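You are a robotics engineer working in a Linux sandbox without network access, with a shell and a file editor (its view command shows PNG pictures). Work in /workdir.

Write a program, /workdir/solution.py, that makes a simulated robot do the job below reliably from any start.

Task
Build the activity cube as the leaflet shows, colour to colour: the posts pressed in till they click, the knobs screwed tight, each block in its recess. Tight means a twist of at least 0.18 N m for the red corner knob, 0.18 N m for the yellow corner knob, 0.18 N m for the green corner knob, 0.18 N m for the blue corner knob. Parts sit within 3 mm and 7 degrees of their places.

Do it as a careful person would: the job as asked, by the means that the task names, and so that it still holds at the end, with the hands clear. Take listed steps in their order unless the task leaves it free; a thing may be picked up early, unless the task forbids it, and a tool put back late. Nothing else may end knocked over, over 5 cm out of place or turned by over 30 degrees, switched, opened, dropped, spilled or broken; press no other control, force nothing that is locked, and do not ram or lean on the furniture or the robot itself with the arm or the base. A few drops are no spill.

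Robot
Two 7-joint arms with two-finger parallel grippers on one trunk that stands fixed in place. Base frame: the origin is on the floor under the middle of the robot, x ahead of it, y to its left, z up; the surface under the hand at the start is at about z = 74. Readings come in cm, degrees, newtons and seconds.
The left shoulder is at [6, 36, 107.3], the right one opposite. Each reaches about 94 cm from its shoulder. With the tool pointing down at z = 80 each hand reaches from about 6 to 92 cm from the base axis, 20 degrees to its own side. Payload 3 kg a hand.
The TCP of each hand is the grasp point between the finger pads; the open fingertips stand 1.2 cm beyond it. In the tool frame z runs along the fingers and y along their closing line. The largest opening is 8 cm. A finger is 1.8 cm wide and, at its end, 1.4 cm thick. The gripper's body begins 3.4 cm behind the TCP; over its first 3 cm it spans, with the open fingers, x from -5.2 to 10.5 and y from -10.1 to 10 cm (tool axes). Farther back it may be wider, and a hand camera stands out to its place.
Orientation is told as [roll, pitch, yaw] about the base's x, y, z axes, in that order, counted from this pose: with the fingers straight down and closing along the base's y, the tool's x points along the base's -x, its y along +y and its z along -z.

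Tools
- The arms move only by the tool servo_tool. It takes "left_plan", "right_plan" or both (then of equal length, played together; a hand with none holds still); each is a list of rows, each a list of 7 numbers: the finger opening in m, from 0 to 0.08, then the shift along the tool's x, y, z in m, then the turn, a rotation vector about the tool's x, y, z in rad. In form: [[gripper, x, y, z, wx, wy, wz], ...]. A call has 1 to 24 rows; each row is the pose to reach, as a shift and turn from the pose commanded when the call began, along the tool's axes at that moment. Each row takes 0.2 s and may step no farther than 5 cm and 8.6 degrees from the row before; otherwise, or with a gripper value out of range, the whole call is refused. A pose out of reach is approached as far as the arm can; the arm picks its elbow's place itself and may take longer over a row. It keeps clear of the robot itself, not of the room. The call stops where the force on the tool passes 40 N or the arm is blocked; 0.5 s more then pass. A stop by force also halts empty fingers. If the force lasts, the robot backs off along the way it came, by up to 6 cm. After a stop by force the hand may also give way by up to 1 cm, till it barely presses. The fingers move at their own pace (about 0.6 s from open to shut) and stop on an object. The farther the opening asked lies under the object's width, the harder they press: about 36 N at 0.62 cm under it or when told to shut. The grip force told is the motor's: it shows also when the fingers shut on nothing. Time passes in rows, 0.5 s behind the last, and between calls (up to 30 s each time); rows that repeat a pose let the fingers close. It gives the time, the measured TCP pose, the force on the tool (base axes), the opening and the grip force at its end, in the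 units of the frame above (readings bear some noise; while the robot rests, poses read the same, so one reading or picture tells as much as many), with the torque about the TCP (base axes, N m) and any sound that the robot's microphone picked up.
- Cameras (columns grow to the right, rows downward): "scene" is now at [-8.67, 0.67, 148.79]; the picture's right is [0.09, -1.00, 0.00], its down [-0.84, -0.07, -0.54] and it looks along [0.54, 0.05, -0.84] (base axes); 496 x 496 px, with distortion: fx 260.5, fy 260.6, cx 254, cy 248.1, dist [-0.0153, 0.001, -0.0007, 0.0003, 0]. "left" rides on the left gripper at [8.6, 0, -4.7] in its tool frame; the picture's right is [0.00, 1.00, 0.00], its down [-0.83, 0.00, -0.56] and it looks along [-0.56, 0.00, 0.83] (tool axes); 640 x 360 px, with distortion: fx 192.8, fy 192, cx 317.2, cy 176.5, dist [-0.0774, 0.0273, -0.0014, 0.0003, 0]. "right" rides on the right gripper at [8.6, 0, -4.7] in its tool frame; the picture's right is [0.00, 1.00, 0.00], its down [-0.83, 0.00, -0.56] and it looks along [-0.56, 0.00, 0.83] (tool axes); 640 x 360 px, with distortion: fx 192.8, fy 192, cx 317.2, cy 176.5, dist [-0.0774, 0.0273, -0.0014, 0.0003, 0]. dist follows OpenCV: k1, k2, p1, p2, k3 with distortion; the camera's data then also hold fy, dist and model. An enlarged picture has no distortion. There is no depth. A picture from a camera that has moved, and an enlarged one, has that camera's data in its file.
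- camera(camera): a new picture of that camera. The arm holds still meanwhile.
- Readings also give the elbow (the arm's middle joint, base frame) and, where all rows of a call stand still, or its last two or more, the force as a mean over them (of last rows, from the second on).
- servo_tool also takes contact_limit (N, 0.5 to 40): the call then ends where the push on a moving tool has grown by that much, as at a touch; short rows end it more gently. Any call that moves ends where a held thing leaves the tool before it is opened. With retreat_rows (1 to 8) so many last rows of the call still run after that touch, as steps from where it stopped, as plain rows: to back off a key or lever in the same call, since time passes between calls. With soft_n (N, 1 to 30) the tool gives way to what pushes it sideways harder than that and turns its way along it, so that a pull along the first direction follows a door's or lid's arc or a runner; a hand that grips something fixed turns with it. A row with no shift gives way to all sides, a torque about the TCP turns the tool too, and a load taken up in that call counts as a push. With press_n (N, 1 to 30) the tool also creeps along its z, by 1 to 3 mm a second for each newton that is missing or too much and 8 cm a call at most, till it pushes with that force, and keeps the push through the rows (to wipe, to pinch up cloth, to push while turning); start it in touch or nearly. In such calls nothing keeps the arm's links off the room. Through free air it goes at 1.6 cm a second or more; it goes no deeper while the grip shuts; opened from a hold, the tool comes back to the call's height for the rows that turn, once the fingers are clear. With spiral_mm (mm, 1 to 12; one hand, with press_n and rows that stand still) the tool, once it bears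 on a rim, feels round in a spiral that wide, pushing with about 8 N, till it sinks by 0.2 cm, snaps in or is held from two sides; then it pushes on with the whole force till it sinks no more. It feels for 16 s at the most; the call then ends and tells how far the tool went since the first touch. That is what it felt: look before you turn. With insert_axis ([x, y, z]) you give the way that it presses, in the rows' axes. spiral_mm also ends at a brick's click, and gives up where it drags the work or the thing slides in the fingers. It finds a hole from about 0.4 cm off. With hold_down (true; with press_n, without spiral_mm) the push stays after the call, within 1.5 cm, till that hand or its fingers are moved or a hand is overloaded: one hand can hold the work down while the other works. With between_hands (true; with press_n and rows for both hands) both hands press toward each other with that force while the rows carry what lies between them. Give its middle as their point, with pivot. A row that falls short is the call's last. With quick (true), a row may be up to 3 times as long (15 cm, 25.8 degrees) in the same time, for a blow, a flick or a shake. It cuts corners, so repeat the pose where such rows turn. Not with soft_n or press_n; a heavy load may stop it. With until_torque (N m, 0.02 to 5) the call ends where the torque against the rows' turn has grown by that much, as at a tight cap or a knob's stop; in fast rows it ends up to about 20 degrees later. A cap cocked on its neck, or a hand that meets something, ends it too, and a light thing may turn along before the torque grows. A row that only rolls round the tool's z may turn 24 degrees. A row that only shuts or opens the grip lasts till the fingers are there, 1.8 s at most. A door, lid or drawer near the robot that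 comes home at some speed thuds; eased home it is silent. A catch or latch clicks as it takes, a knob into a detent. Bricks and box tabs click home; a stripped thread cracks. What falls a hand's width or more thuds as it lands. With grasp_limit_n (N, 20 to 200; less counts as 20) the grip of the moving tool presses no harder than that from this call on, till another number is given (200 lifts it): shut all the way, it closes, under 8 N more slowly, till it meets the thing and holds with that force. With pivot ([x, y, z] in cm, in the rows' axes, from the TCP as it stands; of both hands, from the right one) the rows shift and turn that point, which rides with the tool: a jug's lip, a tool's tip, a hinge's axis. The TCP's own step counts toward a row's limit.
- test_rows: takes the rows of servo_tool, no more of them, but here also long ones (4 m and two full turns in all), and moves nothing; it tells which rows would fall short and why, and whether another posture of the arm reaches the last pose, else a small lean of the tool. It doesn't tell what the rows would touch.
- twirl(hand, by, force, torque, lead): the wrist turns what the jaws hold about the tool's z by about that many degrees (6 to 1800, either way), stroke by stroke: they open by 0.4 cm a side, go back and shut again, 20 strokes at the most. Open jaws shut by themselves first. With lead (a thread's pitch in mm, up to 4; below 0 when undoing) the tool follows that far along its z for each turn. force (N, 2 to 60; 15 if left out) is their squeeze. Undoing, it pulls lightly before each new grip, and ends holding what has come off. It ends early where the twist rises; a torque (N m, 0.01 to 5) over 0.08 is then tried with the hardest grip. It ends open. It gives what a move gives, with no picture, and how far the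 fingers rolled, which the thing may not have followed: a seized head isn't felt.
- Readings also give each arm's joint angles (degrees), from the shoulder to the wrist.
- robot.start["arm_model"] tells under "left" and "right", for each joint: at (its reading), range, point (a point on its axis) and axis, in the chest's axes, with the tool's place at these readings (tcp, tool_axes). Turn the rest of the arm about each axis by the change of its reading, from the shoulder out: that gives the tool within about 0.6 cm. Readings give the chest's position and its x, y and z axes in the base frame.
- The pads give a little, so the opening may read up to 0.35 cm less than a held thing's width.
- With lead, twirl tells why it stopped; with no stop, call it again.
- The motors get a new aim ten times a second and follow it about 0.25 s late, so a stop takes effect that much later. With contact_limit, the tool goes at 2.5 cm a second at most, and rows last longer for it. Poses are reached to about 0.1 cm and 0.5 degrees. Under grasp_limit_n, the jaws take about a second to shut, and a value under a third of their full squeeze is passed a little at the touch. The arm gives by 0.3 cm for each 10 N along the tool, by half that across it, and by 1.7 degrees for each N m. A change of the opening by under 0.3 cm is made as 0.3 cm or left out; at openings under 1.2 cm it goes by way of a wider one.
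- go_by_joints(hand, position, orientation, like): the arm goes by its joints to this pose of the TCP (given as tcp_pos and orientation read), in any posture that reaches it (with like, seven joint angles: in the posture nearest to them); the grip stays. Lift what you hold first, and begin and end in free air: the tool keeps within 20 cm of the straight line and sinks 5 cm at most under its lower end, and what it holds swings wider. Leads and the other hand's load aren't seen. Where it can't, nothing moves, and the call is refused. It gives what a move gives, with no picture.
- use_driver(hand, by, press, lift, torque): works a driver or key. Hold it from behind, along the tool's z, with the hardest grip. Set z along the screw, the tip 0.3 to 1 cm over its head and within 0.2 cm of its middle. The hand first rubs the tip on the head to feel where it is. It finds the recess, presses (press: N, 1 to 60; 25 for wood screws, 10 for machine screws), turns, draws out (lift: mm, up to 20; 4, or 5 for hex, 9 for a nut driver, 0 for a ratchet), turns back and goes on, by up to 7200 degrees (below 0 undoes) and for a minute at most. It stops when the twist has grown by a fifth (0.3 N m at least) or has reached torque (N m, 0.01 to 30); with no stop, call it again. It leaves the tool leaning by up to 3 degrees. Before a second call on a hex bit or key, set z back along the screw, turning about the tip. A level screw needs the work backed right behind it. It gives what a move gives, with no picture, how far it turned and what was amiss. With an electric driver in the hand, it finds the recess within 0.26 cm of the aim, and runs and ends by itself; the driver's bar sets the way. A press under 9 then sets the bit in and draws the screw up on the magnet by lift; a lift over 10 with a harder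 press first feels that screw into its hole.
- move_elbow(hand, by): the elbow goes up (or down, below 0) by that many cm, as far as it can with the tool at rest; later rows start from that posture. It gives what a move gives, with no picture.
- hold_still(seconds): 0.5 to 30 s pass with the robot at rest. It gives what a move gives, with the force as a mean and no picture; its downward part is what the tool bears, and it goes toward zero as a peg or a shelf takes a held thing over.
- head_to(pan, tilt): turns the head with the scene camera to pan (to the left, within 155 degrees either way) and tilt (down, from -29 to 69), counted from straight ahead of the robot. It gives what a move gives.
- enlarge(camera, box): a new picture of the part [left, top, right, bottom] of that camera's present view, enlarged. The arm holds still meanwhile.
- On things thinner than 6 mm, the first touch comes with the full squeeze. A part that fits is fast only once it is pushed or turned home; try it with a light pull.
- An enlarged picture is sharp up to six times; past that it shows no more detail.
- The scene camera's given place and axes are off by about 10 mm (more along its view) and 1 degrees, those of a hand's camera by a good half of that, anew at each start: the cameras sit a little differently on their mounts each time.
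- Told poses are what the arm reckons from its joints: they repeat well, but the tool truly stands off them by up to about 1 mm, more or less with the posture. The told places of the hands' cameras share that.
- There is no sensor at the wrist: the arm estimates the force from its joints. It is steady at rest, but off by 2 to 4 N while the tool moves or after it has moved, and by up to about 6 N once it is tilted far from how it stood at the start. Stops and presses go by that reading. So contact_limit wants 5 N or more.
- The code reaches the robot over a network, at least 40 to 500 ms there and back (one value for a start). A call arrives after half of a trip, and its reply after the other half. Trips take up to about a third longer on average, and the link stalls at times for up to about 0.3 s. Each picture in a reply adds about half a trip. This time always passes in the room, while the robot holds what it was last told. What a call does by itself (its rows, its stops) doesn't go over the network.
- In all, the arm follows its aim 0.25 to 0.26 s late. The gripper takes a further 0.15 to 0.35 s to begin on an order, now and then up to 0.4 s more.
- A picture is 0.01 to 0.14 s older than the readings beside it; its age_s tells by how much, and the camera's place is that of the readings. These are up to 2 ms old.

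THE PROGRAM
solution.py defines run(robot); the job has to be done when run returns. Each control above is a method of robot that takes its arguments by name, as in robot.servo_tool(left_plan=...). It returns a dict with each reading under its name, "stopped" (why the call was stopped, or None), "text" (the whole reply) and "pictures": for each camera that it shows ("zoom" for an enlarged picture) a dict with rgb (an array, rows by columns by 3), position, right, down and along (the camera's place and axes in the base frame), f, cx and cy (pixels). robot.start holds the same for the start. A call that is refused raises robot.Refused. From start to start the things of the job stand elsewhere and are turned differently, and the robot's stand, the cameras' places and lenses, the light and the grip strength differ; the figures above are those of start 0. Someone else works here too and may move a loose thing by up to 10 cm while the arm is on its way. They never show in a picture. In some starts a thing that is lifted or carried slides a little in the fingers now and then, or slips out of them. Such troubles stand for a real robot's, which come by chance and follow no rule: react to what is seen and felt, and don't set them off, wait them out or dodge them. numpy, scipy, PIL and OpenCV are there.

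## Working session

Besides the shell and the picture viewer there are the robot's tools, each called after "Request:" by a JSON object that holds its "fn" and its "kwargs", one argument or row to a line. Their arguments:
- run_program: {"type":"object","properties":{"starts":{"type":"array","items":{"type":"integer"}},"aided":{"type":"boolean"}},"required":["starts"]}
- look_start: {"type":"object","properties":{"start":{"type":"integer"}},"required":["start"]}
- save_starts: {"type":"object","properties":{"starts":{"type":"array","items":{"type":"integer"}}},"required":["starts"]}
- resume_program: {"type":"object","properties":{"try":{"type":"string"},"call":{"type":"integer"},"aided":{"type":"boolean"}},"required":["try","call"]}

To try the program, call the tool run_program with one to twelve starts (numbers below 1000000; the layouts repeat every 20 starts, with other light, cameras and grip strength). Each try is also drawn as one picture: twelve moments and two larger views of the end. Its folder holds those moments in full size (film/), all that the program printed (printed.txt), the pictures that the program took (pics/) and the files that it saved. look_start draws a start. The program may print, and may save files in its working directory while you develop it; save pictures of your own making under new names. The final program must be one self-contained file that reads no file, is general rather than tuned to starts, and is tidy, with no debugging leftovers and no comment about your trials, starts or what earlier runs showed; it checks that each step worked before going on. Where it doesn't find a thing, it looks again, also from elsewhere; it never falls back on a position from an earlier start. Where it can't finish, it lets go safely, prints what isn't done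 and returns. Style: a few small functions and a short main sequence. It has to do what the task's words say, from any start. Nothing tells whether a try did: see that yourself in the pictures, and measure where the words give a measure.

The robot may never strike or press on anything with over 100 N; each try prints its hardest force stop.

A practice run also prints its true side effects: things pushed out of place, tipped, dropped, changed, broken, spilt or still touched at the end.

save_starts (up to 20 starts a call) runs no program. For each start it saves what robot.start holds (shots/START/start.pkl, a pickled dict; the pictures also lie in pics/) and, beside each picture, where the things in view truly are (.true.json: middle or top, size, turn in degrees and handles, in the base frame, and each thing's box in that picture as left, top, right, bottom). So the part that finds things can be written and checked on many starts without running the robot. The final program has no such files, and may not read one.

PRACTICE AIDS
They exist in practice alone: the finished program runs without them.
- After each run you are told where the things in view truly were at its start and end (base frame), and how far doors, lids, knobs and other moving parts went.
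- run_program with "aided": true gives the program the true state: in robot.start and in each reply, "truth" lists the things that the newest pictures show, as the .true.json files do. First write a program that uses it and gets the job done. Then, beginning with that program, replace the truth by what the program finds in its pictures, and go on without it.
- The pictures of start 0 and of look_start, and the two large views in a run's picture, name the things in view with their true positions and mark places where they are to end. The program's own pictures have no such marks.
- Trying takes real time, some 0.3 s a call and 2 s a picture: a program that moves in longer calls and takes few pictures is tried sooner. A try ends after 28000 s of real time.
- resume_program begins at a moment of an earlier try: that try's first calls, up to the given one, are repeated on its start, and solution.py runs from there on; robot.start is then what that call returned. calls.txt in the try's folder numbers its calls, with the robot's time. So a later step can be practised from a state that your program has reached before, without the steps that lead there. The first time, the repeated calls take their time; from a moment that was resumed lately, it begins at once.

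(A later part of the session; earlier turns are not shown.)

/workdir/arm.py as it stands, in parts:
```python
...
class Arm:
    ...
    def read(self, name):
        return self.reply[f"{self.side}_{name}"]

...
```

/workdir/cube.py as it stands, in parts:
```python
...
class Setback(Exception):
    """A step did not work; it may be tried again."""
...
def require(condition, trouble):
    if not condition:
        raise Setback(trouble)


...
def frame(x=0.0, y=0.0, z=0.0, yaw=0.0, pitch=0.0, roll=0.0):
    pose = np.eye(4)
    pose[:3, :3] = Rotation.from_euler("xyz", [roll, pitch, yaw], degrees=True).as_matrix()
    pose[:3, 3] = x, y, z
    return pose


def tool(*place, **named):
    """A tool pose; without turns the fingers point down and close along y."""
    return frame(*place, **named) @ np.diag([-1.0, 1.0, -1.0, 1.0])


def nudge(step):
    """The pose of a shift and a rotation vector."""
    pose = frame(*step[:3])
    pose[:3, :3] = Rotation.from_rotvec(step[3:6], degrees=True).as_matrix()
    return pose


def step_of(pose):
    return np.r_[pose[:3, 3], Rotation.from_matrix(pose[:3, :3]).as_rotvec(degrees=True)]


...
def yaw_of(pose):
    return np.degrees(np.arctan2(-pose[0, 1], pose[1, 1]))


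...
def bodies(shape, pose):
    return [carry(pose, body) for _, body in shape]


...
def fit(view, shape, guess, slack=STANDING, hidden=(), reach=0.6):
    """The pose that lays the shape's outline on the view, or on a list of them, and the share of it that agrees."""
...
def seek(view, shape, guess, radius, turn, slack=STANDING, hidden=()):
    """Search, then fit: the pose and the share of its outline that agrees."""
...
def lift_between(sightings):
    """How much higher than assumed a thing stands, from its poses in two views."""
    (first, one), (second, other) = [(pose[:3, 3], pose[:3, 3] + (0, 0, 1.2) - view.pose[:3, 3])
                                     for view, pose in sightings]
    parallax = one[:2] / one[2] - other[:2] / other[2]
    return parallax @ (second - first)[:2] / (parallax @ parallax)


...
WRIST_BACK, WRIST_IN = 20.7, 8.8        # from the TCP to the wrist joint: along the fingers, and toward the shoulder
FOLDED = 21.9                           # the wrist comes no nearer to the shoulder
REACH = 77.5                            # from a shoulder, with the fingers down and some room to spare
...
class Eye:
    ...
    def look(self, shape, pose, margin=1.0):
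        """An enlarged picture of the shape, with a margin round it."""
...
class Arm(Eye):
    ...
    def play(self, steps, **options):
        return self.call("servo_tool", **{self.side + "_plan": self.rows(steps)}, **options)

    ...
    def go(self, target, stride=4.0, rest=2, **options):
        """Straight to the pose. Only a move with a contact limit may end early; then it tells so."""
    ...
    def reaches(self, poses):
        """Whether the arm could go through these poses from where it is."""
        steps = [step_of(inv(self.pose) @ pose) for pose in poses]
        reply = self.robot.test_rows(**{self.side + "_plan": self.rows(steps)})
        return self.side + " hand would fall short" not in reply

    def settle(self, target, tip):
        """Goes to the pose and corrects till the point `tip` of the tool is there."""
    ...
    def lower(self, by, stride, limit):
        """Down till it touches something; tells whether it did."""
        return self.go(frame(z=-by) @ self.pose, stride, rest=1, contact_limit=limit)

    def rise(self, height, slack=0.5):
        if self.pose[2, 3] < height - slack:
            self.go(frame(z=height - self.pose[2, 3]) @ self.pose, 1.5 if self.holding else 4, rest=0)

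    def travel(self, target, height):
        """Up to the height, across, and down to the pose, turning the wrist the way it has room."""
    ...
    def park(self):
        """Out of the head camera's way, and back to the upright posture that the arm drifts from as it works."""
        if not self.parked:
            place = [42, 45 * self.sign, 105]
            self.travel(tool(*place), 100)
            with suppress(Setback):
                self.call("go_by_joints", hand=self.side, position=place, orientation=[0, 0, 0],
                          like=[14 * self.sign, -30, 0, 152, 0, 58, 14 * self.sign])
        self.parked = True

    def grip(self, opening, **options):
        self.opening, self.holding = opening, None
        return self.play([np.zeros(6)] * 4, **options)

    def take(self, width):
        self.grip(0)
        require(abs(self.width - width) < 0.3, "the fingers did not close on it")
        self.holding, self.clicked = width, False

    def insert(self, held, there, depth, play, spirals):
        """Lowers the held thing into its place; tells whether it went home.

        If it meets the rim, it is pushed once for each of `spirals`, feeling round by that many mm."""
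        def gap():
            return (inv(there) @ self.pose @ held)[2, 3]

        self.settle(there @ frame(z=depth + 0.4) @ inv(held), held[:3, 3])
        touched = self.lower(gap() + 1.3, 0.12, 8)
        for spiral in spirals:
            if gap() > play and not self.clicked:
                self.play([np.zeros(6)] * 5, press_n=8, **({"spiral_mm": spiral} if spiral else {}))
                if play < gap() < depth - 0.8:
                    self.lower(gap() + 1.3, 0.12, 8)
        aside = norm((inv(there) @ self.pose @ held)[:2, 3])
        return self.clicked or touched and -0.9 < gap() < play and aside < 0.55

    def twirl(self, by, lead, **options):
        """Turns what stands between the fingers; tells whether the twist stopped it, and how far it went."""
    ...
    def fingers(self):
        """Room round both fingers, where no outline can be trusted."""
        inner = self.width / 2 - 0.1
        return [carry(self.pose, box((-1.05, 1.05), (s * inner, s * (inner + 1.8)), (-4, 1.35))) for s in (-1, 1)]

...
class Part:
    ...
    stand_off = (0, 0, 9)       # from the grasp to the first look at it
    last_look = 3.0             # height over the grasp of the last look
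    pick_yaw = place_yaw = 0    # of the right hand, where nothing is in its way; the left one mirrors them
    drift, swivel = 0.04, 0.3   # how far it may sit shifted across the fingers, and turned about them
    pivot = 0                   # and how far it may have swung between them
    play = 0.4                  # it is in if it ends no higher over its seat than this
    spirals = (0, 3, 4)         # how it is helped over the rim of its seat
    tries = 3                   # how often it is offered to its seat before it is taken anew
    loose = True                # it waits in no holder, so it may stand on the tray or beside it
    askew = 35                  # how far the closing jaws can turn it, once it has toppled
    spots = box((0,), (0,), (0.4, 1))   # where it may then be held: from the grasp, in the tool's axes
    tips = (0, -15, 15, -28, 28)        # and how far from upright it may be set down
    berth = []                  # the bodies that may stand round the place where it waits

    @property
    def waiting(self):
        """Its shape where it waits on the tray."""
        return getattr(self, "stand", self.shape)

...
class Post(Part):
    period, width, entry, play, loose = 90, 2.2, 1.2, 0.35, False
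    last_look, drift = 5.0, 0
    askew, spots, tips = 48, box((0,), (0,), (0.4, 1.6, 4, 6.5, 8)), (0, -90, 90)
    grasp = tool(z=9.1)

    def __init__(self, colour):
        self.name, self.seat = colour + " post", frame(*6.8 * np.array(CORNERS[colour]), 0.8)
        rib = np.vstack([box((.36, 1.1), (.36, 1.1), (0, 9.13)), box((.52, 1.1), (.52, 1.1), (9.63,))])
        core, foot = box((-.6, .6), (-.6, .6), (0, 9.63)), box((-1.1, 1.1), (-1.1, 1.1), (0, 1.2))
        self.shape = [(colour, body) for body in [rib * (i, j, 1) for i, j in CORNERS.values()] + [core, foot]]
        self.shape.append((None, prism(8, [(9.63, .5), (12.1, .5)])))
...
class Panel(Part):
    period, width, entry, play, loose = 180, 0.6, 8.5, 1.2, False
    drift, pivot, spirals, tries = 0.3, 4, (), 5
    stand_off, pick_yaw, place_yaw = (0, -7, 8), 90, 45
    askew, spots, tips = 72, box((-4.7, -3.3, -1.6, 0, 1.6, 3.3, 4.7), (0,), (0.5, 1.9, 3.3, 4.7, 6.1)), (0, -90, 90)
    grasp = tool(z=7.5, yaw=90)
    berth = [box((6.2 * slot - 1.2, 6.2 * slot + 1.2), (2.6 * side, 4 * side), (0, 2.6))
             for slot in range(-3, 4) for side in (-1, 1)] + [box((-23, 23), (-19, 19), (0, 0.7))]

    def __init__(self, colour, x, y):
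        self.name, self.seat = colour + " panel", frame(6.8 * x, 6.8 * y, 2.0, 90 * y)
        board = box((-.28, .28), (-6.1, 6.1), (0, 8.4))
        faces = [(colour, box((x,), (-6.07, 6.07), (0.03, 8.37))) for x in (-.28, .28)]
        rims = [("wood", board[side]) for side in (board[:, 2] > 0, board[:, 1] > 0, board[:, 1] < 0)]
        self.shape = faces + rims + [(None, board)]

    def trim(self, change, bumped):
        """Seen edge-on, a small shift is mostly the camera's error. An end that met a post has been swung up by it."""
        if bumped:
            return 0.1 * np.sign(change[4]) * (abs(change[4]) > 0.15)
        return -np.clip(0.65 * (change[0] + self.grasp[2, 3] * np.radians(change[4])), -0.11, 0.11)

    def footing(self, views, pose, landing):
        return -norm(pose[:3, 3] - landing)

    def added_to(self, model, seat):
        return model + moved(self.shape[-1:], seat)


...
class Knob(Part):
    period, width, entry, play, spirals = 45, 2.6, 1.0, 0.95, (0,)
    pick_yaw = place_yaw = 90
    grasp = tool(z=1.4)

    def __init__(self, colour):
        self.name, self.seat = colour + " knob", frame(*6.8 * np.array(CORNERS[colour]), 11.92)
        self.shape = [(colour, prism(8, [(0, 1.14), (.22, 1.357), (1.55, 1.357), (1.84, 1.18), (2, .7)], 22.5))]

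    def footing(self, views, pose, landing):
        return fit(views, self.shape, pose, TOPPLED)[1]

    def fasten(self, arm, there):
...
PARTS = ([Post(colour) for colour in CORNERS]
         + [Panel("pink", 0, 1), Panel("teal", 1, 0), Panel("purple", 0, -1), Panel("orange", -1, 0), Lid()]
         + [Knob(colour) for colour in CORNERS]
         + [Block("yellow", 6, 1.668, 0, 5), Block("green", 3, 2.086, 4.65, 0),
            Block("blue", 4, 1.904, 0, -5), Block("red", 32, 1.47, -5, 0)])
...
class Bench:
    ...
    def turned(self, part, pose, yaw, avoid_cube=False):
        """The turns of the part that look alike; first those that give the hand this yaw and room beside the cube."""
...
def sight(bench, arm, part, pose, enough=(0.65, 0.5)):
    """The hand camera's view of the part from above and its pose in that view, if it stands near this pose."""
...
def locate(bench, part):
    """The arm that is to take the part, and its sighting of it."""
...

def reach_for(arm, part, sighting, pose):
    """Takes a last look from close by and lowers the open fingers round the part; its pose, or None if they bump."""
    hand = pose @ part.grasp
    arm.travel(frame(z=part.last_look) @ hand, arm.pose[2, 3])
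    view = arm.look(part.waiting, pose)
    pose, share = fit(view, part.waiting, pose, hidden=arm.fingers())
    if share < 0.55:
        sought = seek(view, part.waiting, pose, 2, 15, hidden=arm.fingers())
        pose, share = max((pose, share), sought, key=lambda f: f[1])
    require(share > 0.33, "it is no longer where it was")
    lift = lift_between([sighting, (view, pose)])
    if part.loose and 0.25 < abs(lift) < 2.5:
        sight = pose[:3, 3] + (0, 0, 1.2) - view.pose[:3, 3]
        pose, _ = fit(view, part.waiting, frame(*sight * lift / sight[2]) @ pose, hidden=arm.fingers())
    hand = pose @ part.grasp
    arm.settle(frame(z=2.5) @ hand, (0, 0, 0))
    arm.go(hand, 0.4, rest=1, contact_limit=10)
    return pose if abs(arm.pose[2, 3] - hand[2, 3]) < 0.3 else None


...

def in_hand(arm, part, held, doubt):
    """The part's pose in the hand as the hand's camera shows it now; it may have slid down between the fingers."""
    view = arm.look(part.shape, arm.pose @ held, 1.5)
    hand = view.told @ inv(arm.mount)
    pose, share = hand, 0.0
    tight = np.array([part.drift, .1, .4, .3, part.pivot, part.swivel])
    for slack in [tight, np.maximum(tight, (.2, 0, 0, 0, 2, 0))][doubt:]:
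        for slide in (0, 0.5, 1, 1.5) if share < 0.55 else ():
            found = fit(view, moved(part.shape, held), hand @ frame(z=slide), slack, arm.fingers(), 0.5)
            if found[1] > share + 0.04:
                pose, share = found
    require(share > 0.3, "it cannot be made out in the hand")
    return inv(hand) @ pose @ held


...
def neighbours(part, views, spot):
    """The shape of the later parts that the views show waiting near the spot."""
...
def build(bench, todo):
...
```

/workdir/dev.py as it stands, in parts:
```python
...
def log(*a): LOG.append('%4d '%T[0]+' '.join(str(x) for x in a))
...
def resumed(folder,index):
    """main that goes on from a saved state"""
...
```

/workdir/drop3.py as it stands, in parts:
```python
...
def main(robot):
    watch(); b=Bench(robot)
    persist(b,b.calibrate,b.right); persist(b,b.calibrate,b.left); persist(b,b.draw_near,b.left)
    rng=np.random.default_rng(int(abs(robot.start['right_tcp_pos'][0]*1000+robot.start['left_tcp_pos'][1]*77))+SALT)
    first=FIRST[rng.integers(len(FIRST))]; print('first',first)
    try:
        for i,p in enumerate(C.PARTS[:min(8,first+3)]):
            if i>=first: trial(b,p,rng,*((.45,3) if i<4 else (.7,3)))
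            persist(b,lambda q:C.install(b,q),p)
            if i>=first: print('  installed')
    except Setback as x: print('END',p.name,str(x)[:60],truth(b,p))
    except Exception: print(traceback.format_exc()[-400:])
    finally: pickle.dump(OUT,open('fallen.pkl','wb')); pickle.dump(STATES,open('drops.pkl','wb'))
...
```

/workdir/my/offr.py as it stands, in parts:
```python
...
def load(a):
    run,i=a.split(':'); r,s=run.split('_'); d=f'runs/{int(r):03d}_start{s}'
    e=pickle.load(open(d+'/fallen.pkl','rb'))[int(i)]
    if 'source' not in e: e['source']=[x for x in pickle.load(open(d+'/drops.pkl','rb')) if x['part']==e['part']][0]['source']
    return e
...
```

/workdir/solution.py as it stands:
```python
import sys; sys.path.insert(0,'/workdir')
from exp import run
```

```bash
cd /workdir && cat > exp.py <<'E'
import sys; sys.path.insert(0,'/workdir')
import numpy as np, pickle, dev, cube as C, cv2
from cube import frame,tool
def run(robot):
    def main(robot):
        st=pickle.load(open('/workdir/runs/039_start90/states.pkl','rb'))[10]
        b=pickle.loads(st['bench'])
        for o in (b.left,b.right,b.head): o.robot=robot
        a=b.right; P={p.name:p for p in C.PARTS}; part=P['blue knob']
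        def show(t): print(t,a.reply['right_tcp_pos'],a.reply['right_orientation'],a.reply['right_contact_force'],a.width,a.reply['right_gripper_force'],(a.reply['stopped'] or '')[:30])
        def where(t):
            a.rise(85); view,pose=C.sight(b,a,part,last[0]); last[0]=pose
            v=a.look(part.shape,pose,8)
            print(t,C.step_of(pose)[[0,1,5]],'red',C.step_of(C.seek(v,P['red knob'].shape,frame(64.9,-37.5,74.4),3,22)[0])[[0,1,5]]); return pose
        last=[frame(61.5,-36.2,74.4)]
        a.play([np.zeros(6)])
        pose=where('first')
        for push in (3,6):
            a.opening=0
            a.travel(tool(*pose[:2,3],78.5,90),80); a.grip(0)
            a.lower(2,0.15,5); show('touch')
            s=[C.step_of(C.inv(a.pose)@frame(-0.25*k*(1 if push==3 else -1))@a.pose) for k in range(1,11)]
            a.play(s,press_n=push); show('dragged')
            pose=where('after %d'%push)
        for yaw in (90,101,112,123,135,146):
            a.opening=3.2
            a.travel(tool(*pose[:2,3],79,yaw),80)
            pose=C.fit(a.look(part.shape,pose),part.shape,pose,hidden=a.fingers())[0]
            a.settle(tool(*pose[:2,3],78.3,yaw),(0,0,0))
            a.go(tool(*pose[:2,3],75.8,yaw),0.3,rest=1,contact_limit=8); show('down')
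        where('end')
    dev.run(robot,main)
E
```

```text
(no output)
```

Request:
{"fn": "resume_program", "kwargs": {
  "try": "runs/039_start90",
  "call": 383
}}

```text
start 90: the program ran to its end; ended at 727 s after 79 calls; force stops 0; side effects: none; picture: runs/042_start90/film.png
truly, at the start (base frame, cm): cube base middle [62.5, 0.7, 75.0], turned -90.0 degrees; orange sun panel middle [64.5, -21.3, 78.6], turned -90.0 degrees; purple star panel middle [52.1, -21.3, 78.6], turned -90.0 degrees; teal raindrop panel middle [70.7, -21.3, 78.6], turned -90.0 degrees; pink heart panel middle [58.3, -21.3, 78.6], turned -90.0 degrees; cube lid middle [65.0, 27.2, 76.4], turned -90.0 degrees; red round block middle [51.1, 24.3, 75.9], turned -90.0 degrees; blue square block middle [51.1, 35.9, 75.9], turned -90.0 degrees; green triangle block middle [50.9, 30.6, 75.9], turned -60.0 degrees; yellow hexagon block middle [51.1, 18.5, 75.9], turned -90.0 degrees; red corner post middle [58.3, -31.8, 80.4], turned -90.0 degrees; red corner knob middle [64.5, -37.6, 75.4], turned -135.0 degrees; yellow corner post middle [70.7, -31.8, 80.4], turned -90.0 degrees; yellow corner knob middle [52.1, -37.6, 75.4], turned -135.0 degrees; green corner post middle [52.1, -31.8, 80.4], turned -90.0 degrees; green corner knob middle [70.7, -37.6, 75.4], turned -135.0 degrees
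truly, at the end (base frame, cm): cube base middle [62.5, 0.7, 75.0], turned -90.0 degrees; orange sun panel middle [55.8, 0.6, 80.2], turned -90.0 degrees; purple star panel middle [62.5, -6.1, 80.2], turned -180.0 degrees; pink heart panel middle [62.6, 7.5, 80.2], turned -180.0 degrees; cube lid middle [62.5, 0.7, 86.5], turned -90.0 degrees; red round block middle [51.1, 24.3, 75.9], turned -90.0 degrees; blue square block middle [51.1, 35.9, 75.9], turned -90.0 degrees; green triangle block middle [50.9, 30.6, 75.9], turned -60.0 degrees; yellow hexagon block middle [51.1, 18.5, 75.9], turned -90.0 degrees; red corner post middle [55.7, 7.5, 80.9], turned -90.0 degrees; red corner knob middle [65.1, -37.5, 75.4], turned -135.0 degrees; yellow corner post middle [55.7, -6.1, 80.9], turned -90.0 degrees; yellow corner knob middle [52.5, -37.5, 75.4], turned -135.0 degrees; green corner post middle [69.3, -6.1, 80.9], turned -90.0 degrees; green corner knob middle [71.1, -37.5, 75.4], turned -135.0 degrees; blue corner post middle [69.3, 7.5, 80.9], turned -90.0 degrees
first [ 61.5  -36.22  89.42] red [ 64.94 -37.48   0.36]
touch [61.56, -36.22, 77.64] [0.2, -0.2, 89.7] [0.2, -2.2, -0.4] 0.0 24.6 stopped in row 8 (right hand):
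dragged [59.12, -36.19, 77.63] [0.1, -0.1, 89.7] [2.4, -1.9, 4.4] 0.0 24.2 
after 3 [ 59.02 -36.24  90.96] red [ 64.95 -37.47   0.95]
touch [59.08, -36.23, 77.64] [-0.3, 0.2, 90.0] [0.4, -1.8, 0.3] 0.0 28.6 stopped in row 9 (right hand):
dragged [61.54, -36.25, 77.63] [-0.2, 0.1, 89.9] [-1.3, -2.5, 5.0] 0.0 28.9 
after 6 [ 61.47 -36.27  43.53] red [ 64.94 -37.53   0.45]
down [61.58, -36.22, 77.62] [-0.3, 0.2, 90.3] [1.4, -2.2, 0.8] 3.25 0.1 stopped in row 5 (right hand):
down [61.55, -36.17, 77.5] [-0.4, 0.3, 101.0] [0.2, -1.2, 0.7] 3.25 0.0 stopped in row 6 (right hand):
down [61.54, -36.32, 75.86] [-0.1, -0.2, 112.0] [0.4, -0.5, 1.3] 3.25 0.1 
down [61.51, -36.2, 75.84] [-0.1, -0.2, 122.8] [0.9, -1.3, 0.4] 3.25 0.1 
down [61.58, -36.28, 77.22] [-0.1, -0.1, 134.9] [0.8, -1.8, 0.6] 3.25 0.0 stopped in row 5 (right hand):
down [61.56, -36.24, 77.22] [-0.1, -0.1, 145.6] [0.5, -1.2, 1.4] 3.25 0.0 stopped in row 7 (right hand):
end [ 61.5  -36.22  88.83] red [ 65.19 -37.46   0.36]
cpu 1
```

```bash
cd /workdir
python - <<'E'
s=open('cube.py').read()
def rep(a,b):
    global s
    assert s.count(a)==1,a
    s=s.replace(a,b)
rep('''            place = [42, 45 * self.sign, 105]
            self.travel(tool(*place), 100)
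            with suppress(Setback):
''','''            place, wrist = [42, 45 * self.sign, 105], self.reply[self.side + "_joint angles"][-1]
            self.rise(100)
            if not WRIST_FREE[0] < wrist < WRIST_FREE[1]:
                self.go(self.pose @ frame(yaw=np.clip(wrist, *WRIST_FREE) - wrist), rest=0)
            if self.reaches([tool(*place)]):
                self.go(tool(*place))
            with suppress(Setback):
''')
rep('''FOLDED = 21.9 ''','''WRIST_FREE = -130, 40                   # angles of the last joint that leave it room both ways
FOLDED = 21.9 ''')
rep('''    def insert(self, held, there, depth, play, spirals):''','''    def drag(self, top, shift):
        """Sets the shut fingertips on the top of a thing and slides it under a light push; `shift` is in tool axes."""
        self.opening = 0
        self.travel(frame(z=2.2) @ top, self.pose[2, 3])
        self.grip(0)
        require(self.lower(2, 0.15, 5), "it is no longer where it was")
        self.play([np.r_[shift, 0, 0, 0] * share for share in np.linspace(0.1, 1, 12)], press_n=4)
        self.rise(top[2, 3] + 4)

    def insert(self, held, there, depth, play, spirals):''')
rep('''    loose = True                # it waits in no holder, so it may stand on the tray or beside it
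''','''    loose = True                # it waits in no holder, so it may stand on the tray or beside it
    shortfalls = (0.3, 0.3)     # for each round of tries to take it: how far over the grasp the fingers may stop
''')
rep('''    last_look, drift = 5.0, 0
''','''    last_look, drift, shortfalls = 5.0, 0, (0.3,)
''')
rep('''    drift, pivot, spirals, tries = 0.3, 4, (), 5
''','''    drift, pivot, spirals, tries, shortfalls = 0.3, 4, (), 5, (0.3,)
''')
rep('''    pick_yaw = place_yaw = 90
    grasp = tool(z=1.4)
''','''    pick_yaw = place_yaw = 90
    grasp, shortfalls = tool(z=1.4), (0.3, 0.95, 0.95)      # the last rounds may stop on the tray's rim
''')
a=s.index('def reach_for('); b=s.index('def in_hand(')
s=s[:a]+'''def reach_for(bench, arm, part, sighting, pose):
    """Takes a last look from close by and lowers the open fingers round the part till they bump; gives its pose."""
    hand = pose @ part.grasp
    arm.travel(frame(z=part.last_look) @ hand, arm.pose[2, 3])
    view = arm.look(part.waiting, pose)
    pose, share = fit(view, part.waiting, pose, hidden=arm.fingers())
    if share < 0.55:
        sought = seek(view, part.waiting, pose, 2, 15, hidden=arm.fingers())
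        pose, share = max((pose, share), sought, key=lambda f: f[1])
    require(share > 0.33 and norm(pose[:2, 3] - sighting[1][:2, 3]) < 1.6, "it is no longer where it was")
    lift = lift_between([sighting, (view, pose)])
    if part.loose and 0.25 < abs(lift) < 2.5:
        ray = pose[:3, 3] + (0, 0, 1.2) - view.pose[:3, 3]
        pose, _ = fit(view, part.waiting, frame(*ray * lift / ray[2]) @ pose, hidden=arm.fingers())
    pose = bench.turned(part, pose, yaw_of(hand))[0]
    arm.settle(frame(z=2.5) @ pose @ part.grasp, (0, 0, 0))
    arm.go(pose @ part.grasp, 0.4, rest=1, contact_limit=10)
    return pose


def make_room(arm, part, pose):
    """Slides the part along the fingers' closing line, away from another one that stands in a finger's way."""
    hand, top = pose @ part.grasp, np.vstack(bodies(part.shape, pose))[:, 2].max()
    others = neighbours(part, [arm.look(part.shape, pose, 6)], pose[:3, 3])
    across, along, _ = np.vstack([[9, 9, 9], *bodies(others, inv(hand))]).T
    in_the_way = along[(np.abs(across) < 1.5) & (np.abs(along) < part.width / 2 + 2.4)]
    if len(in_the_way):
        shift = (0, -2.5 * np.sign(in_the_way.mean()), 0)
        arm.drag(frame(z=top - hand[2, 3]) @ hand, shift)
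        pose = hand @ frame(*shift) @ inv(part.grasp)
    return pose


def pick(bench, arm, part, sighting):
    """Takes the part that was sighted; returns its pose as it stood and its pose in the hand."""
    def turns():
        require(sighting, "it is no longer where it was")
        return bench.turned(part, sighting[1], -arm.sign * part.pick_yaw, part.loose)[:5]

    arm.opening = part.width + 1.6
    for lap, shortfall in enumerate(part.shortfalls):
        if lap:
            sighting = sight(bench, arm, part, make_room(arm, part, turns()[0]))
        for choice in range(len(turns())):
            pose = reach_for(bench, arm, part, sighting, turns()[choice])
            off = step_of(inv(arm.pose) @ pose @ part.grasp)
            if off[2] < shortfall:
                arm.take(part.width)
                return pose, nudge(off * (1, 0, 1, 0, 1, 0)) @ inv(part.grasp)
            sighting = sight(bench, arm, part, pose)
    raise Setback("the fingers find no room beside it")


'''+s[b:]
open('cube.py','w').write(s)
E
sed -n '/^def sight(/,/^def locate/p' cube.py
```

```text
def sight(bench, arm, part, pose, enough=(0.65, 0.5)):
    """The hand camera's view of the part from above and its pose in that view, if it stands near this pose."""
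    arm.opening = part.width + 1.6
    for needed in enough:
        pose = bench.turned(part, pose, -arm.sign * part.pick_yaw, part.loose)[0]
        arm.travel(pose @ part.grasp @ frame(*np.multiply(part.stand_off, (1, -1, -1))), CLEAR + 2)
        view = arm.look(part.waiting, pose, 4)
        pose, share = seek(view, part.waiting, pose, 4, min(part.period / 2, 60), hidden=arm.fingers())
        if share > needed:
            return view, pose
        if share < 0.25:
            break
    return None


def locate(bench, part):
```

```bash
cd /workdir && python - <<'E'
s=open('cube.py').read()
def rep(a,b):
    global s
    assert s.count(a)==1,a
    s=s.replace(a,b)
a=s.index('def reach_for('); b=s.index('def in_hand(')
s=s[:a]+'''def sight_again(bench, arm, part, pose):
    sighting = sight(bench, arm, part, pose)
    require(sighting, "it is no longer where it was")
    return sighting


def reach_for(bench, arm, part, sighting, choice):
    """Takes a last look from close by and lowers the open fingers round the part, unless they bump; gives its pose."""
    pose = bench.turned(part, sighting[1], -arm.sign * part.pick_yaw, part.loose)[choice]
    hand = pose @ part.grasp
    arm.travel(frame(z=part.last_look) @ hand, arm.pose[2, 3])
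    view = arm.look(part.waiting, pose)
    pose, share = fit(view, part.waiting, pose, hidden=arm.fingers())
    if share < 0.55:
        sought = seek(view, part.waiting, pose, 2, 15, hidden=arm.fingers())
        pose, share = max((pose, share), sought, key=lambda f: f[1])
    require(share > 0.33 and norm(pose[:2, 3] - sighting[1][:2, 3]) < 1.6, "it is no longer where it was")
    lift = lift_between([sighting, (view, pose)])
    if part.loose and 0.25 < abs(lift) < 2.5:
        ray = pose[:3, 3] + (0, 0, 1.2) - view.pose[:3, 3]
        pose, _ = fit(view, part.waiting, frame(*ray * lift / ray[2]) @ pose, hidden=arm.fingers())
    pose = bench.turned(part, pose, yaw_of(hand))[0]
    arm.settle(frame(z=2.5) @ pose @ part.grasp, (0, 0, 0))
    arm.go(pose @ part.grasp, 0.4, rest=1, contact_limit=10)
    return pose


def make_room(bench, arm, part, pose):
    """Slides the part along the fingers' closing line, away from another that is in a finger's way; gives its pose."""
    hand = bench.turned(part, pose, -arm.sign * part.pick_yaw, True)[0] @ part.grasp
    others = neighbours(part, [arm.look(part.shape, pose, 6)], pose[:3, 3])
    across, along, _ = np.vstack([np.zeros((0, 3)), *bodies(others, inv(hand))]).T
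    in_the_way = along[(np.abs(across) < 1.5) & (np.abs(along) < part.width / 2 + 2.4)]
    if not len(in_the_way):
        return pose
    shift, top = np.array([0, -2.5 * np.sign(in_the_way.mean()), 0]), np.vstack(bodies(part.shape, pose))[:, 2].max()
    arm.drag(frame(z=top - hand[2, 3]) @ hand, shift)
    return frame(*hand[:3, :3] @ shift) @ pose


def pick(bench, arm, part, sighting):
    """Takes the part that was sighted, from a side that has room; returns its pose as it stood and in the hand."""
    arm.opening = part.width + 1.6
    for shortfall in part.shortfalls:
        for choice in range(min(5, round(360 / part.period))):
            pose = reach_for(bench, arm, part, sighting, choice)
            off = step_of(inv(arm.pose) @ pose @ part.grasp)
            if off[2] < shortfall:
                arm.take(part.width)
                return pose, nudge(off * (1, 0, 1, 0, 1, 0)) @ inv(part.grasp)
            sighting = sight_again(bench, arm, part, pose)
        if part.loose:
            sighting = sight_again(bench, arm, part, make_room(bench, arm, part, sighting[1]))
    raise Setback("the fingers find no room beside it")


'''+s[b:]
rep('''(0.3, 0.95, 0.95)      # the last rounds may stop on the tray's rim''','''(0.3, 0.95)        # the second round may stop on the tray's rim''')
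open('cube.py','w').write(s)
E
awk 'length>120 {print FILENAME": "FNR": "length}' cube.py
cat > hem.py <<'E'
"""scenario: before each knob/block is installed, the robot itself drags it to a tight place"""
import sys; sys.path.insert(0,'/workdir')
import numpy as np, pickle, dev, cube as C
from cube import frame,tool,inv,norm
def run(robot):
    rng=np.random.default_rng(int(abs(robot.start['left_tcp_pos'][0]*1000+robot.start['right_tcp_pos'][1]*77))%100000)
    def main(robot):
        inner=C.install; done=set()
        def install(b,p):
            if isinstance(p,(C.Knob,C.Block)) and p.name not in done:
                done.add(p.name)
                try: setup(b,p)
                except C.Setback as e: print('setup failed',e)
            return inner(b,p)
        def setup(b,p):
            arm,(view,pose)=C.locate(b,p)
            view=arm.look(p.shape,pose,14)
            others=[o for o in C.PARTS[C.PARTS.index(p)+1:] if type(o) is type(p)]
            near=[]
            for o in others:
                q,sh=C.seek(view,o.shape,frame(*pose[:3,3]),16,o.period/2)
                if sh>.5: near.append((norm(q[:2,3]-pose[:2,3]),o,q))
            here=pose[:2,3]
            if isinstance(p,C.Knob):
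                dy=rng.uniform(-.3,1.9)
                if p.colour=='yellow' and rng.random()<.6: target=here+(-rng.uniform(1.2,2.4),dy); what='end rim'
                elif near:
                    _,o,q=min(near,key=lambda n:n[0]); gap=rng.uniform(.3,1.2)
                    dy=rng.uniform(-.3,1.9); dx=np.sqrt((2.7+gap)**2-dy**2)
                    target=q[:2,3]+(dx*np.sign(here[0]-q[0,3]),dy); what='%s gap %.2f dy %.2f'%(o.colour,gap,dy)
                else: target=here+(0,rng.choice([-.6,2.0])); what='wall'
            else:
                if not near: return
                _,o,q=min(near,key=lambda n:n[0]); gap=rng.uniform(.4,1.2); a=np.radians(rng.uniform(-100,-10))
                target=q[:2,3]+(3.4+gap)*np.array([np.cos(a),np.sin(a)]); what='%s gap %.2f at %.0f'%(o.colour,gap,np.degrees(a))
            top=np.vstack(C.bodies(p.shape,pose))[:,2].max()
            way=[target-here]
            if isinstance(p,C.Block): way=[np.array([target[0]-here[0],0]),np.array([0,target[1]-here[1]])]
            for w in way:
                hand=tool(*here,top,-arm.sign*90)
                arm.drag(hand,hand[:3,:3].T@np.r_[w,0]); here=here+w
            s=C.sight(b,arm,p,frame(*here,74.4))
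            dev.log('=  hem',p.name,what,'wanted',target,'got',s and C.step_of(s[1])[[0,1,5]])
        C.install=install
        C.run(robot)
    dev.run(robot,main)
E
cat > exp.py <<'E'
import sys; sys.path.insert(0,'/workdir')
import dev
def run(robot): dev.run(robot,dev.resumed('/workdir/runs/039_start90',10))
E
grep -n "def resumed" -A14 dev.py | head -20
```

```text
57:def resumed(folder,index):
58-    """main that goes on from a saved state"""
59-    st=pickle.load(open(folder+'/states.pkl','rb'))[index]
60-    def main(robot):
61-        b=pickle.loads(st['bench'])
62-        for o in (b.left,b.right,b.head): o.robot=robot
63-        N[0]=st['call']
64-        names=[p.name for p in C.PARTS]
65-        b.calibrate=b.draw_near=lambda a: None
66-        C.build(b,C.PARTS[names.index(st['part']):])
67-    return main
68-def hook():
69-    wrap(C,'fit',after_fit)
70-    wrap(C,'astray',lambda r,fr,b,a,p,s: log('=  astray' if r else '   sits',p.name,C.step_of(C.inv(b.cube@s)@max(SEEN[-2:],key=lambda e:e['share'])['pose']),round(max(e['share'] for e in SEEN[-2:]),2)))
71-    wrap(C,'in_hand',lambda r,fr,a,p,h,d: log('=  held',p.name,C.step_of(r@C.inv(h)),d))
```

```bash
cd /workdir && python - <<'E'
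s=open('dev.py').read()
s=s.replace("def resumed(folder,index):","def resumed(folder,index,count=99):").replace("C.build(b,C.PARTS[names.index(st['part']):])","b.levels=dict.fromkeys(C.PARTS,C.TRAY); C.build(b,C.PARTS[names.index(st['part']):][:count])")
open('dev.py','w').write(s)
E
sed -i "s/',10))/',10,1))/" exp.py; cat exp.py
```

```text
import sys; sys.path.insert(0,'/workdir')
import dev
def run(robot): dev.run(robot,dev.resumed('/workdir/runs/039_start90',10,1))
```

Request:
{"fn": "resume_program", "kwargs": {
  "try": "runs/039_start90",
  "call": 383
}}

```text
start 90: the program crashed; ended at 626 s after 0 calls; force stops 0; side effects: none; picture: runs/043_start90/film.png
truly, at the start (base frame, cm): cube base middle [62.5, 0.7, 75.0], turned -90.0 degrees; orange sun panel middle [64.5, -21.3, 78.6], turned -90.0 degrees; purple star panel middle [52.1, -21.3, 78.6], turned -90.0 degrees; teal raindrop panel middle [70.7, -21.3, 78.6], turned -90.0 degrees; pink heart panel middle [58.3, -21.3, 78.6], turned -90.0 degrees; cube lid middle [65.0, 27.2, 76.4], turned -90.0 degrees; red round block middle [51.1, 24.3, 75.9], turned -90.0 degrees; blue square block middle [51.1, 35.9, 75.9], turned -90.0 degrees; green triangle block middle [50.9, 30.6, 75.9], turned -60.0 degrees; yellow hexagon block middle [51.1, 18.5, 75.9], turned -90.0 degrees; red corner post middle [58.3, -31.8, 80.4], turned -90.0 degrees; red corner knob middle [64.5, -37.6, 75.4], turned -135.0 degrees; yellow corner post middle [70.7, -31.8, 80.4], turned -90.0 degrees; yellow corner knob middle [52.1, -37.6, 75.4], turned -135.0 degrees; green corner post middle [52.1, -31.8, 80.4], turned -90.0 degrees; green corner knob middle [70.7, -37.6, 75.4], turned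 -135.0 degrees
truly, at the end (base frame, cm): cube base middle [62.5, 0.7, 75.0], turned -90.0 degrees; orange sun panel middle [55.8, 0.6, 80.2], turned -90.0 degrees; purple star panel middle [62.5, -6.1, 80.2], turned -180.0 degrees; pink heart panel middle [62.6, 7.5, 80.2], turned -180.0 degrees; cube lid middle [62.5, 0.7, 86.5], turned -90.0 degrees; red round block middle [51.1, 24.3, 75.9], turned -90.0 degrees; blue square block middle [51.1, 35.9, 75.9], turned -90.0 degrees; green triangle block middle [50.9, 30.6, 75.9], turned -60.0 degrees; yellow hexagon block middle [51.1, 18.5, 75.9], turned -90.0 degrees; red corner post middle [55.7, 7.5, 80.9], turned -90.0 degrees; red corner knob middle [64.9, -37.5, 75.4], turned -135.0 degrees; yellow corner post middle [55.7, -6.1, 80.9], turned -90.0 degrees; yellow corner knob middle [52.4, -37.5, 75.4], turned -135.0 degrees; green corner post middle [69.3, -6.1, 80.9], turned -90.0 degrees; green corner knob middle [71.0, -37.5, 75.4], turned -135.0 degrees; blue corner post middle [69.3, 7.5, 80.9], turned -90.0 degrees
cpu 0
Traceback (most recent call last):
  File "/workdir/exp.py", line 3, in run
    def run(robot): dev.run(robot,dev.resumed('/workdir/runs/039_start90',10,1))
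                    ~~~~~~~^^^^^^^^^^^^^^^^^^^^^^^^^^^^^^^^^^^^^^^^^^^^^^^^^^^^^
  File "/workdir/dev.py", line 84, in run
    try: (main or C.run)(Counter(robot))
         ~~~~~~~~~~~~~~~^^^^^^^^^^^^^^^^
  File "/workdir/dev.py", line 66, in main
    b.levels=dict.fromkeys(C.PARTS,C.TRAY); C.build(b,C.PARTS[names.index(st['part']):][:count])
                                            ~~~~~~~^^^^^^^^^^^^^^^^^^^^^^^^^^^^^^^^^^^^^^^^^^^^^
  File "/workdir/cube.py", line 1342, in build
    persist(bench, lambda part: install(bench, part), todo[0])
    ~~~~~~~^^^^^^^^^^^^^^^^^^^^^^^^^^^^^^^^^^^^^^^^^^^^^^^^^^^
  File "/workdir/cube.py", line 1326, in persist
    return step(subject)
  File "/workdir/cube.py", line 1342, in <lambda>
    persist(bench, lambda part: install(bench, part), todo[0])
                                ~~~~~~~^^^^^^^^^^^^^
  File "/workdir/dev.py", line 79, in install
    STATES.append(dict(call=N[0],part=p.name,bench=freeze(b))); return f(b,p)
                                                   ~~~~~~^^^
  File "/workdir/dev.py", line 46, in freeze
    try: return pickle.dumps(b)
                ~~~~~~~~~~~~^^^
AttributeError: Can't get local object 'resumed.<locals>.main.<locals>.<lambda>'
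```

```bash
cd /workdir && sed -i 's/b.calibrate=b.draw_near=lambda a: None/C.Bench.calibrate=C.Bench.draw_near=lambda s,a: None/' dev.py
```

```text
(no output)
```

Request:
{"fn": "resume_program", "kwargs": {
  "try": "runs/039_start90",
  "call": 383
}}

```text
start 90: the program ran to its end; ended at 955 s after 108 calls; force stops 0; side effects: none; picture: runs/044_start90/film.png
truly, at the start (base frame, cm): cube base middle [62.5, 0.7, 75.0], turned -90.0 degrees; orange sun panel middle [64.5, -21.3, 78.6], turned -90.0 degrees; purple star panel middle [52.1, -21.3, 78.6], turned -90.0 degrees; teal raindrop panel middle [70.7, -21.3, 78.6], turned -90.0 degrees; pink heart panel middle [58.3, -21.3, 78.6], turned -90.0 degrees; cube lid middle [65.0, 27.2, 76.4], turned -90.0 degrees; red round block middle [51.1, 24.3, 75.9], turned -90.0 degrees; blue square block middle [51.1, 35.9, 75.9], turned -90.0 degrees; green triangle block middle [50.9, 30.6, 75.9], turned -60.0 degrees; yellow hexagon block middle [51.1, 18.5, 75.9], turned -90.0 degrees; red corner post middle [58.3, -31.8, 80.4], turned -90.0 degrees; red corner knob middle [64.5, -37.6, 75.4], turned -135.0 degrees; yellow corner post middle [70.7, -31.8, 80.4], turned -90.0 degrees; yellow corner knob middle [52.1, -37.6, 75.4], turned -135.0 degrees; green corner post middle [52.1, -31.8, 80.4], turned -90.0 degrees; green corner knob middle [70.7, -37.6, 75.4], turned -135.0 degrees
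truly, at the end (base frame, cm): cube base middle [62.6, 0.7, 75.0], turned -90.0 degrees; orange sun panel middle [55.8, 0.7, 80.2], turned -90.0 degrees; purple star panel middle [62.6, -6.2, 80.2], turned 180.0 degrees; pink heart panel middle [62.7, 7.5, 80.2], turned 180.0 degrees; cube lid middle [62.6, 0.7, 86.5], turned -91.0 degrees; red round block middle [51.1, 24.3, 75.9], turned -90.0 degrees; blue square block middle [51.1, 35.9, 75.9], turned -90.0 degrees; green triangle block middle [50.9, 30.6, 75.9], turned -60.0 degrees; yellow hexagon block middle [51.1, 18.5, 75.9], turned -90.0 degrees; red corner post middle [55.8, 7.5, 80.9], turned -91.0 degrees; red corner knob middle [65.1, -37.4, 75.4], turned -135.0 degrees; yellow corner post middle [55.8, -6.1, 80.9], turned -91.0 degrees; yellow corner knob middle [52.6, -37.5, 75.4], turned -135.0 degrees; green corner post middle [69.4, -6.1, 80.9], turned -90.0 degrees; green corner knob middle [71.2, -37.4, 75.4], turned -135.0 degrees; blue corner post middle [69.4, 7.5, 80.9], turned -90.0 degrees
cpu 4
```

```bash
cd /workdir && grep -E '^ *[0-9]+ (=|!|\.)' runs/044_start90/log.txt | sed 's/stopped in row.*//' | cut -c1-170
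```

```text
   0 =  blue knob call 383
 634 . r go_by {'position': [42, -45, 105], 'orientation': [0, 0, 0], 'like': [-14, -30, 0, 152, 0, 58, -14]} [42.03, -45.0, 105.02] [0.0, -0.1, 0.2] F [1.2, -1.4, -1.1] 
 646 . r servo {'contact_limit': 10} [61.55, -36.26, 77.61] [-0.1, 0.1, 88.8] F [1.3, -2.3, 1.1] w 4.19 
 657 . r servo {'contact_limit': 10} [61.51, -36.28, 77.23] [0.0, 0.0, 133.6] F [0.9, -2.1, 1.0] w 4.19 
 673 . r servo {'contact_limit': 10} [61.61, -36.22, 77.63] [-0.2, -0.2, 45.2] F [1.0, -2.5, 0.9] w 4.19 
 690 . r servo {'contact_limit': 10} [61.62, -36.15, 77.22] [-0.3, -0.1, 179.1] F [0.8, -2.0, 1.0] w 4.19 
 708 . r servo {'contact_limit': 10} [61.59, -36.14, 77.23] [0.1, -0.1, -0.1] F [0.3, -1.3, 0.3] w 4.19 
 724 . r servo {'contact_limit': 5} [61.64, -36.17, 77.65] [0.2, 0.2, 89.9] F [0.5, -1.4, 0.2] w 0.0 
 727 . r servo {'press_n': 4} [59.19, -36.08, 77.63] [0.0, 0.1, 89.9] F [2.2, -1.9, 3.8] w 0.0  
 743 . r servo {'contact_limit': 10} [59.21, -36.14, 75.79] [0.0, 0.2, 89.5] F [1.1, -0.9, 0.0] w 4.19  
 752 =  held blue knob [-0.    0.02  0.26 -0.03  0.    0.03] False
 757 . r servo {'contact_limit': 8} [69.33, 7.45, 88.31] [-0.1, -0.1, 89.9] F [1.8, -1.8, 0.5] w 2.6 
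 757 =  insert blue knob True [-0.03  0.02  0.74 -0.07 -0.3  -0.2 ]
 761 . r servo {'press_n': 7} [69.32, 7.59, 88.25] [-0.1, -0.1, -39.9] F [-3.1, -1.8, 7.6] w 2.6  
 822 ! r twirl {'by': 1800, 'lead': 1.25, 'torque': 0.3, 'force': 15} [69.36, 7.49, 87.99] [-0.4, 0.3, -70.6] F [0.8, -1.8, 0.0] w 4.15  ['fingers rolled: 930.0', 'stroke
 889 ! r twirl {'by': 1800, 'lead': 0.2, 'torque': 0.3, 'force': 15} [69.38, 7.48, 87.15] [0.0, 0.1, -76.0] F [1.0, -1.7, -0.9] w 4.15  ['fingers rolled: 950.0', 'strokes
 928 ! r twirl {'by': 1800, 'lead': 0.2, 'torque': 0.3, 'force': 15} [69.38, 7.48, 87.35] [0.1, 0.0, -35.8] F [0.9, -3.2, 0.1] w 4.15 the twist at the wrist rose to the t
 944 ! r twirl {'by': 60, 'lead': 0.2, 'torque': 0.2, 'force': 40} [69.39, 7.46, 87.51] [0.0, 0.0, 9.7] F [1.6, -0.8, -0.7] w 4.03 the twist at the wrist rose to the torq
 955 . r go_by {'position': [42, -45, 105], 'orientation': [0, 0, 0], 'like': [-14, -30, 0, 152, 0, 58, -14]} [41.99, -45.03, 105.01] [0.0, 0.1, 0.2] F [0.6, -2.8, -0.6] 
```

```bash
cd /workdir && cp cube.py my/cube_v8a.py; printf "import sys; sys.path.insert(0,'/workdir')\nfrom hem import run\n" > solution.py
```

```text
(no output)
```

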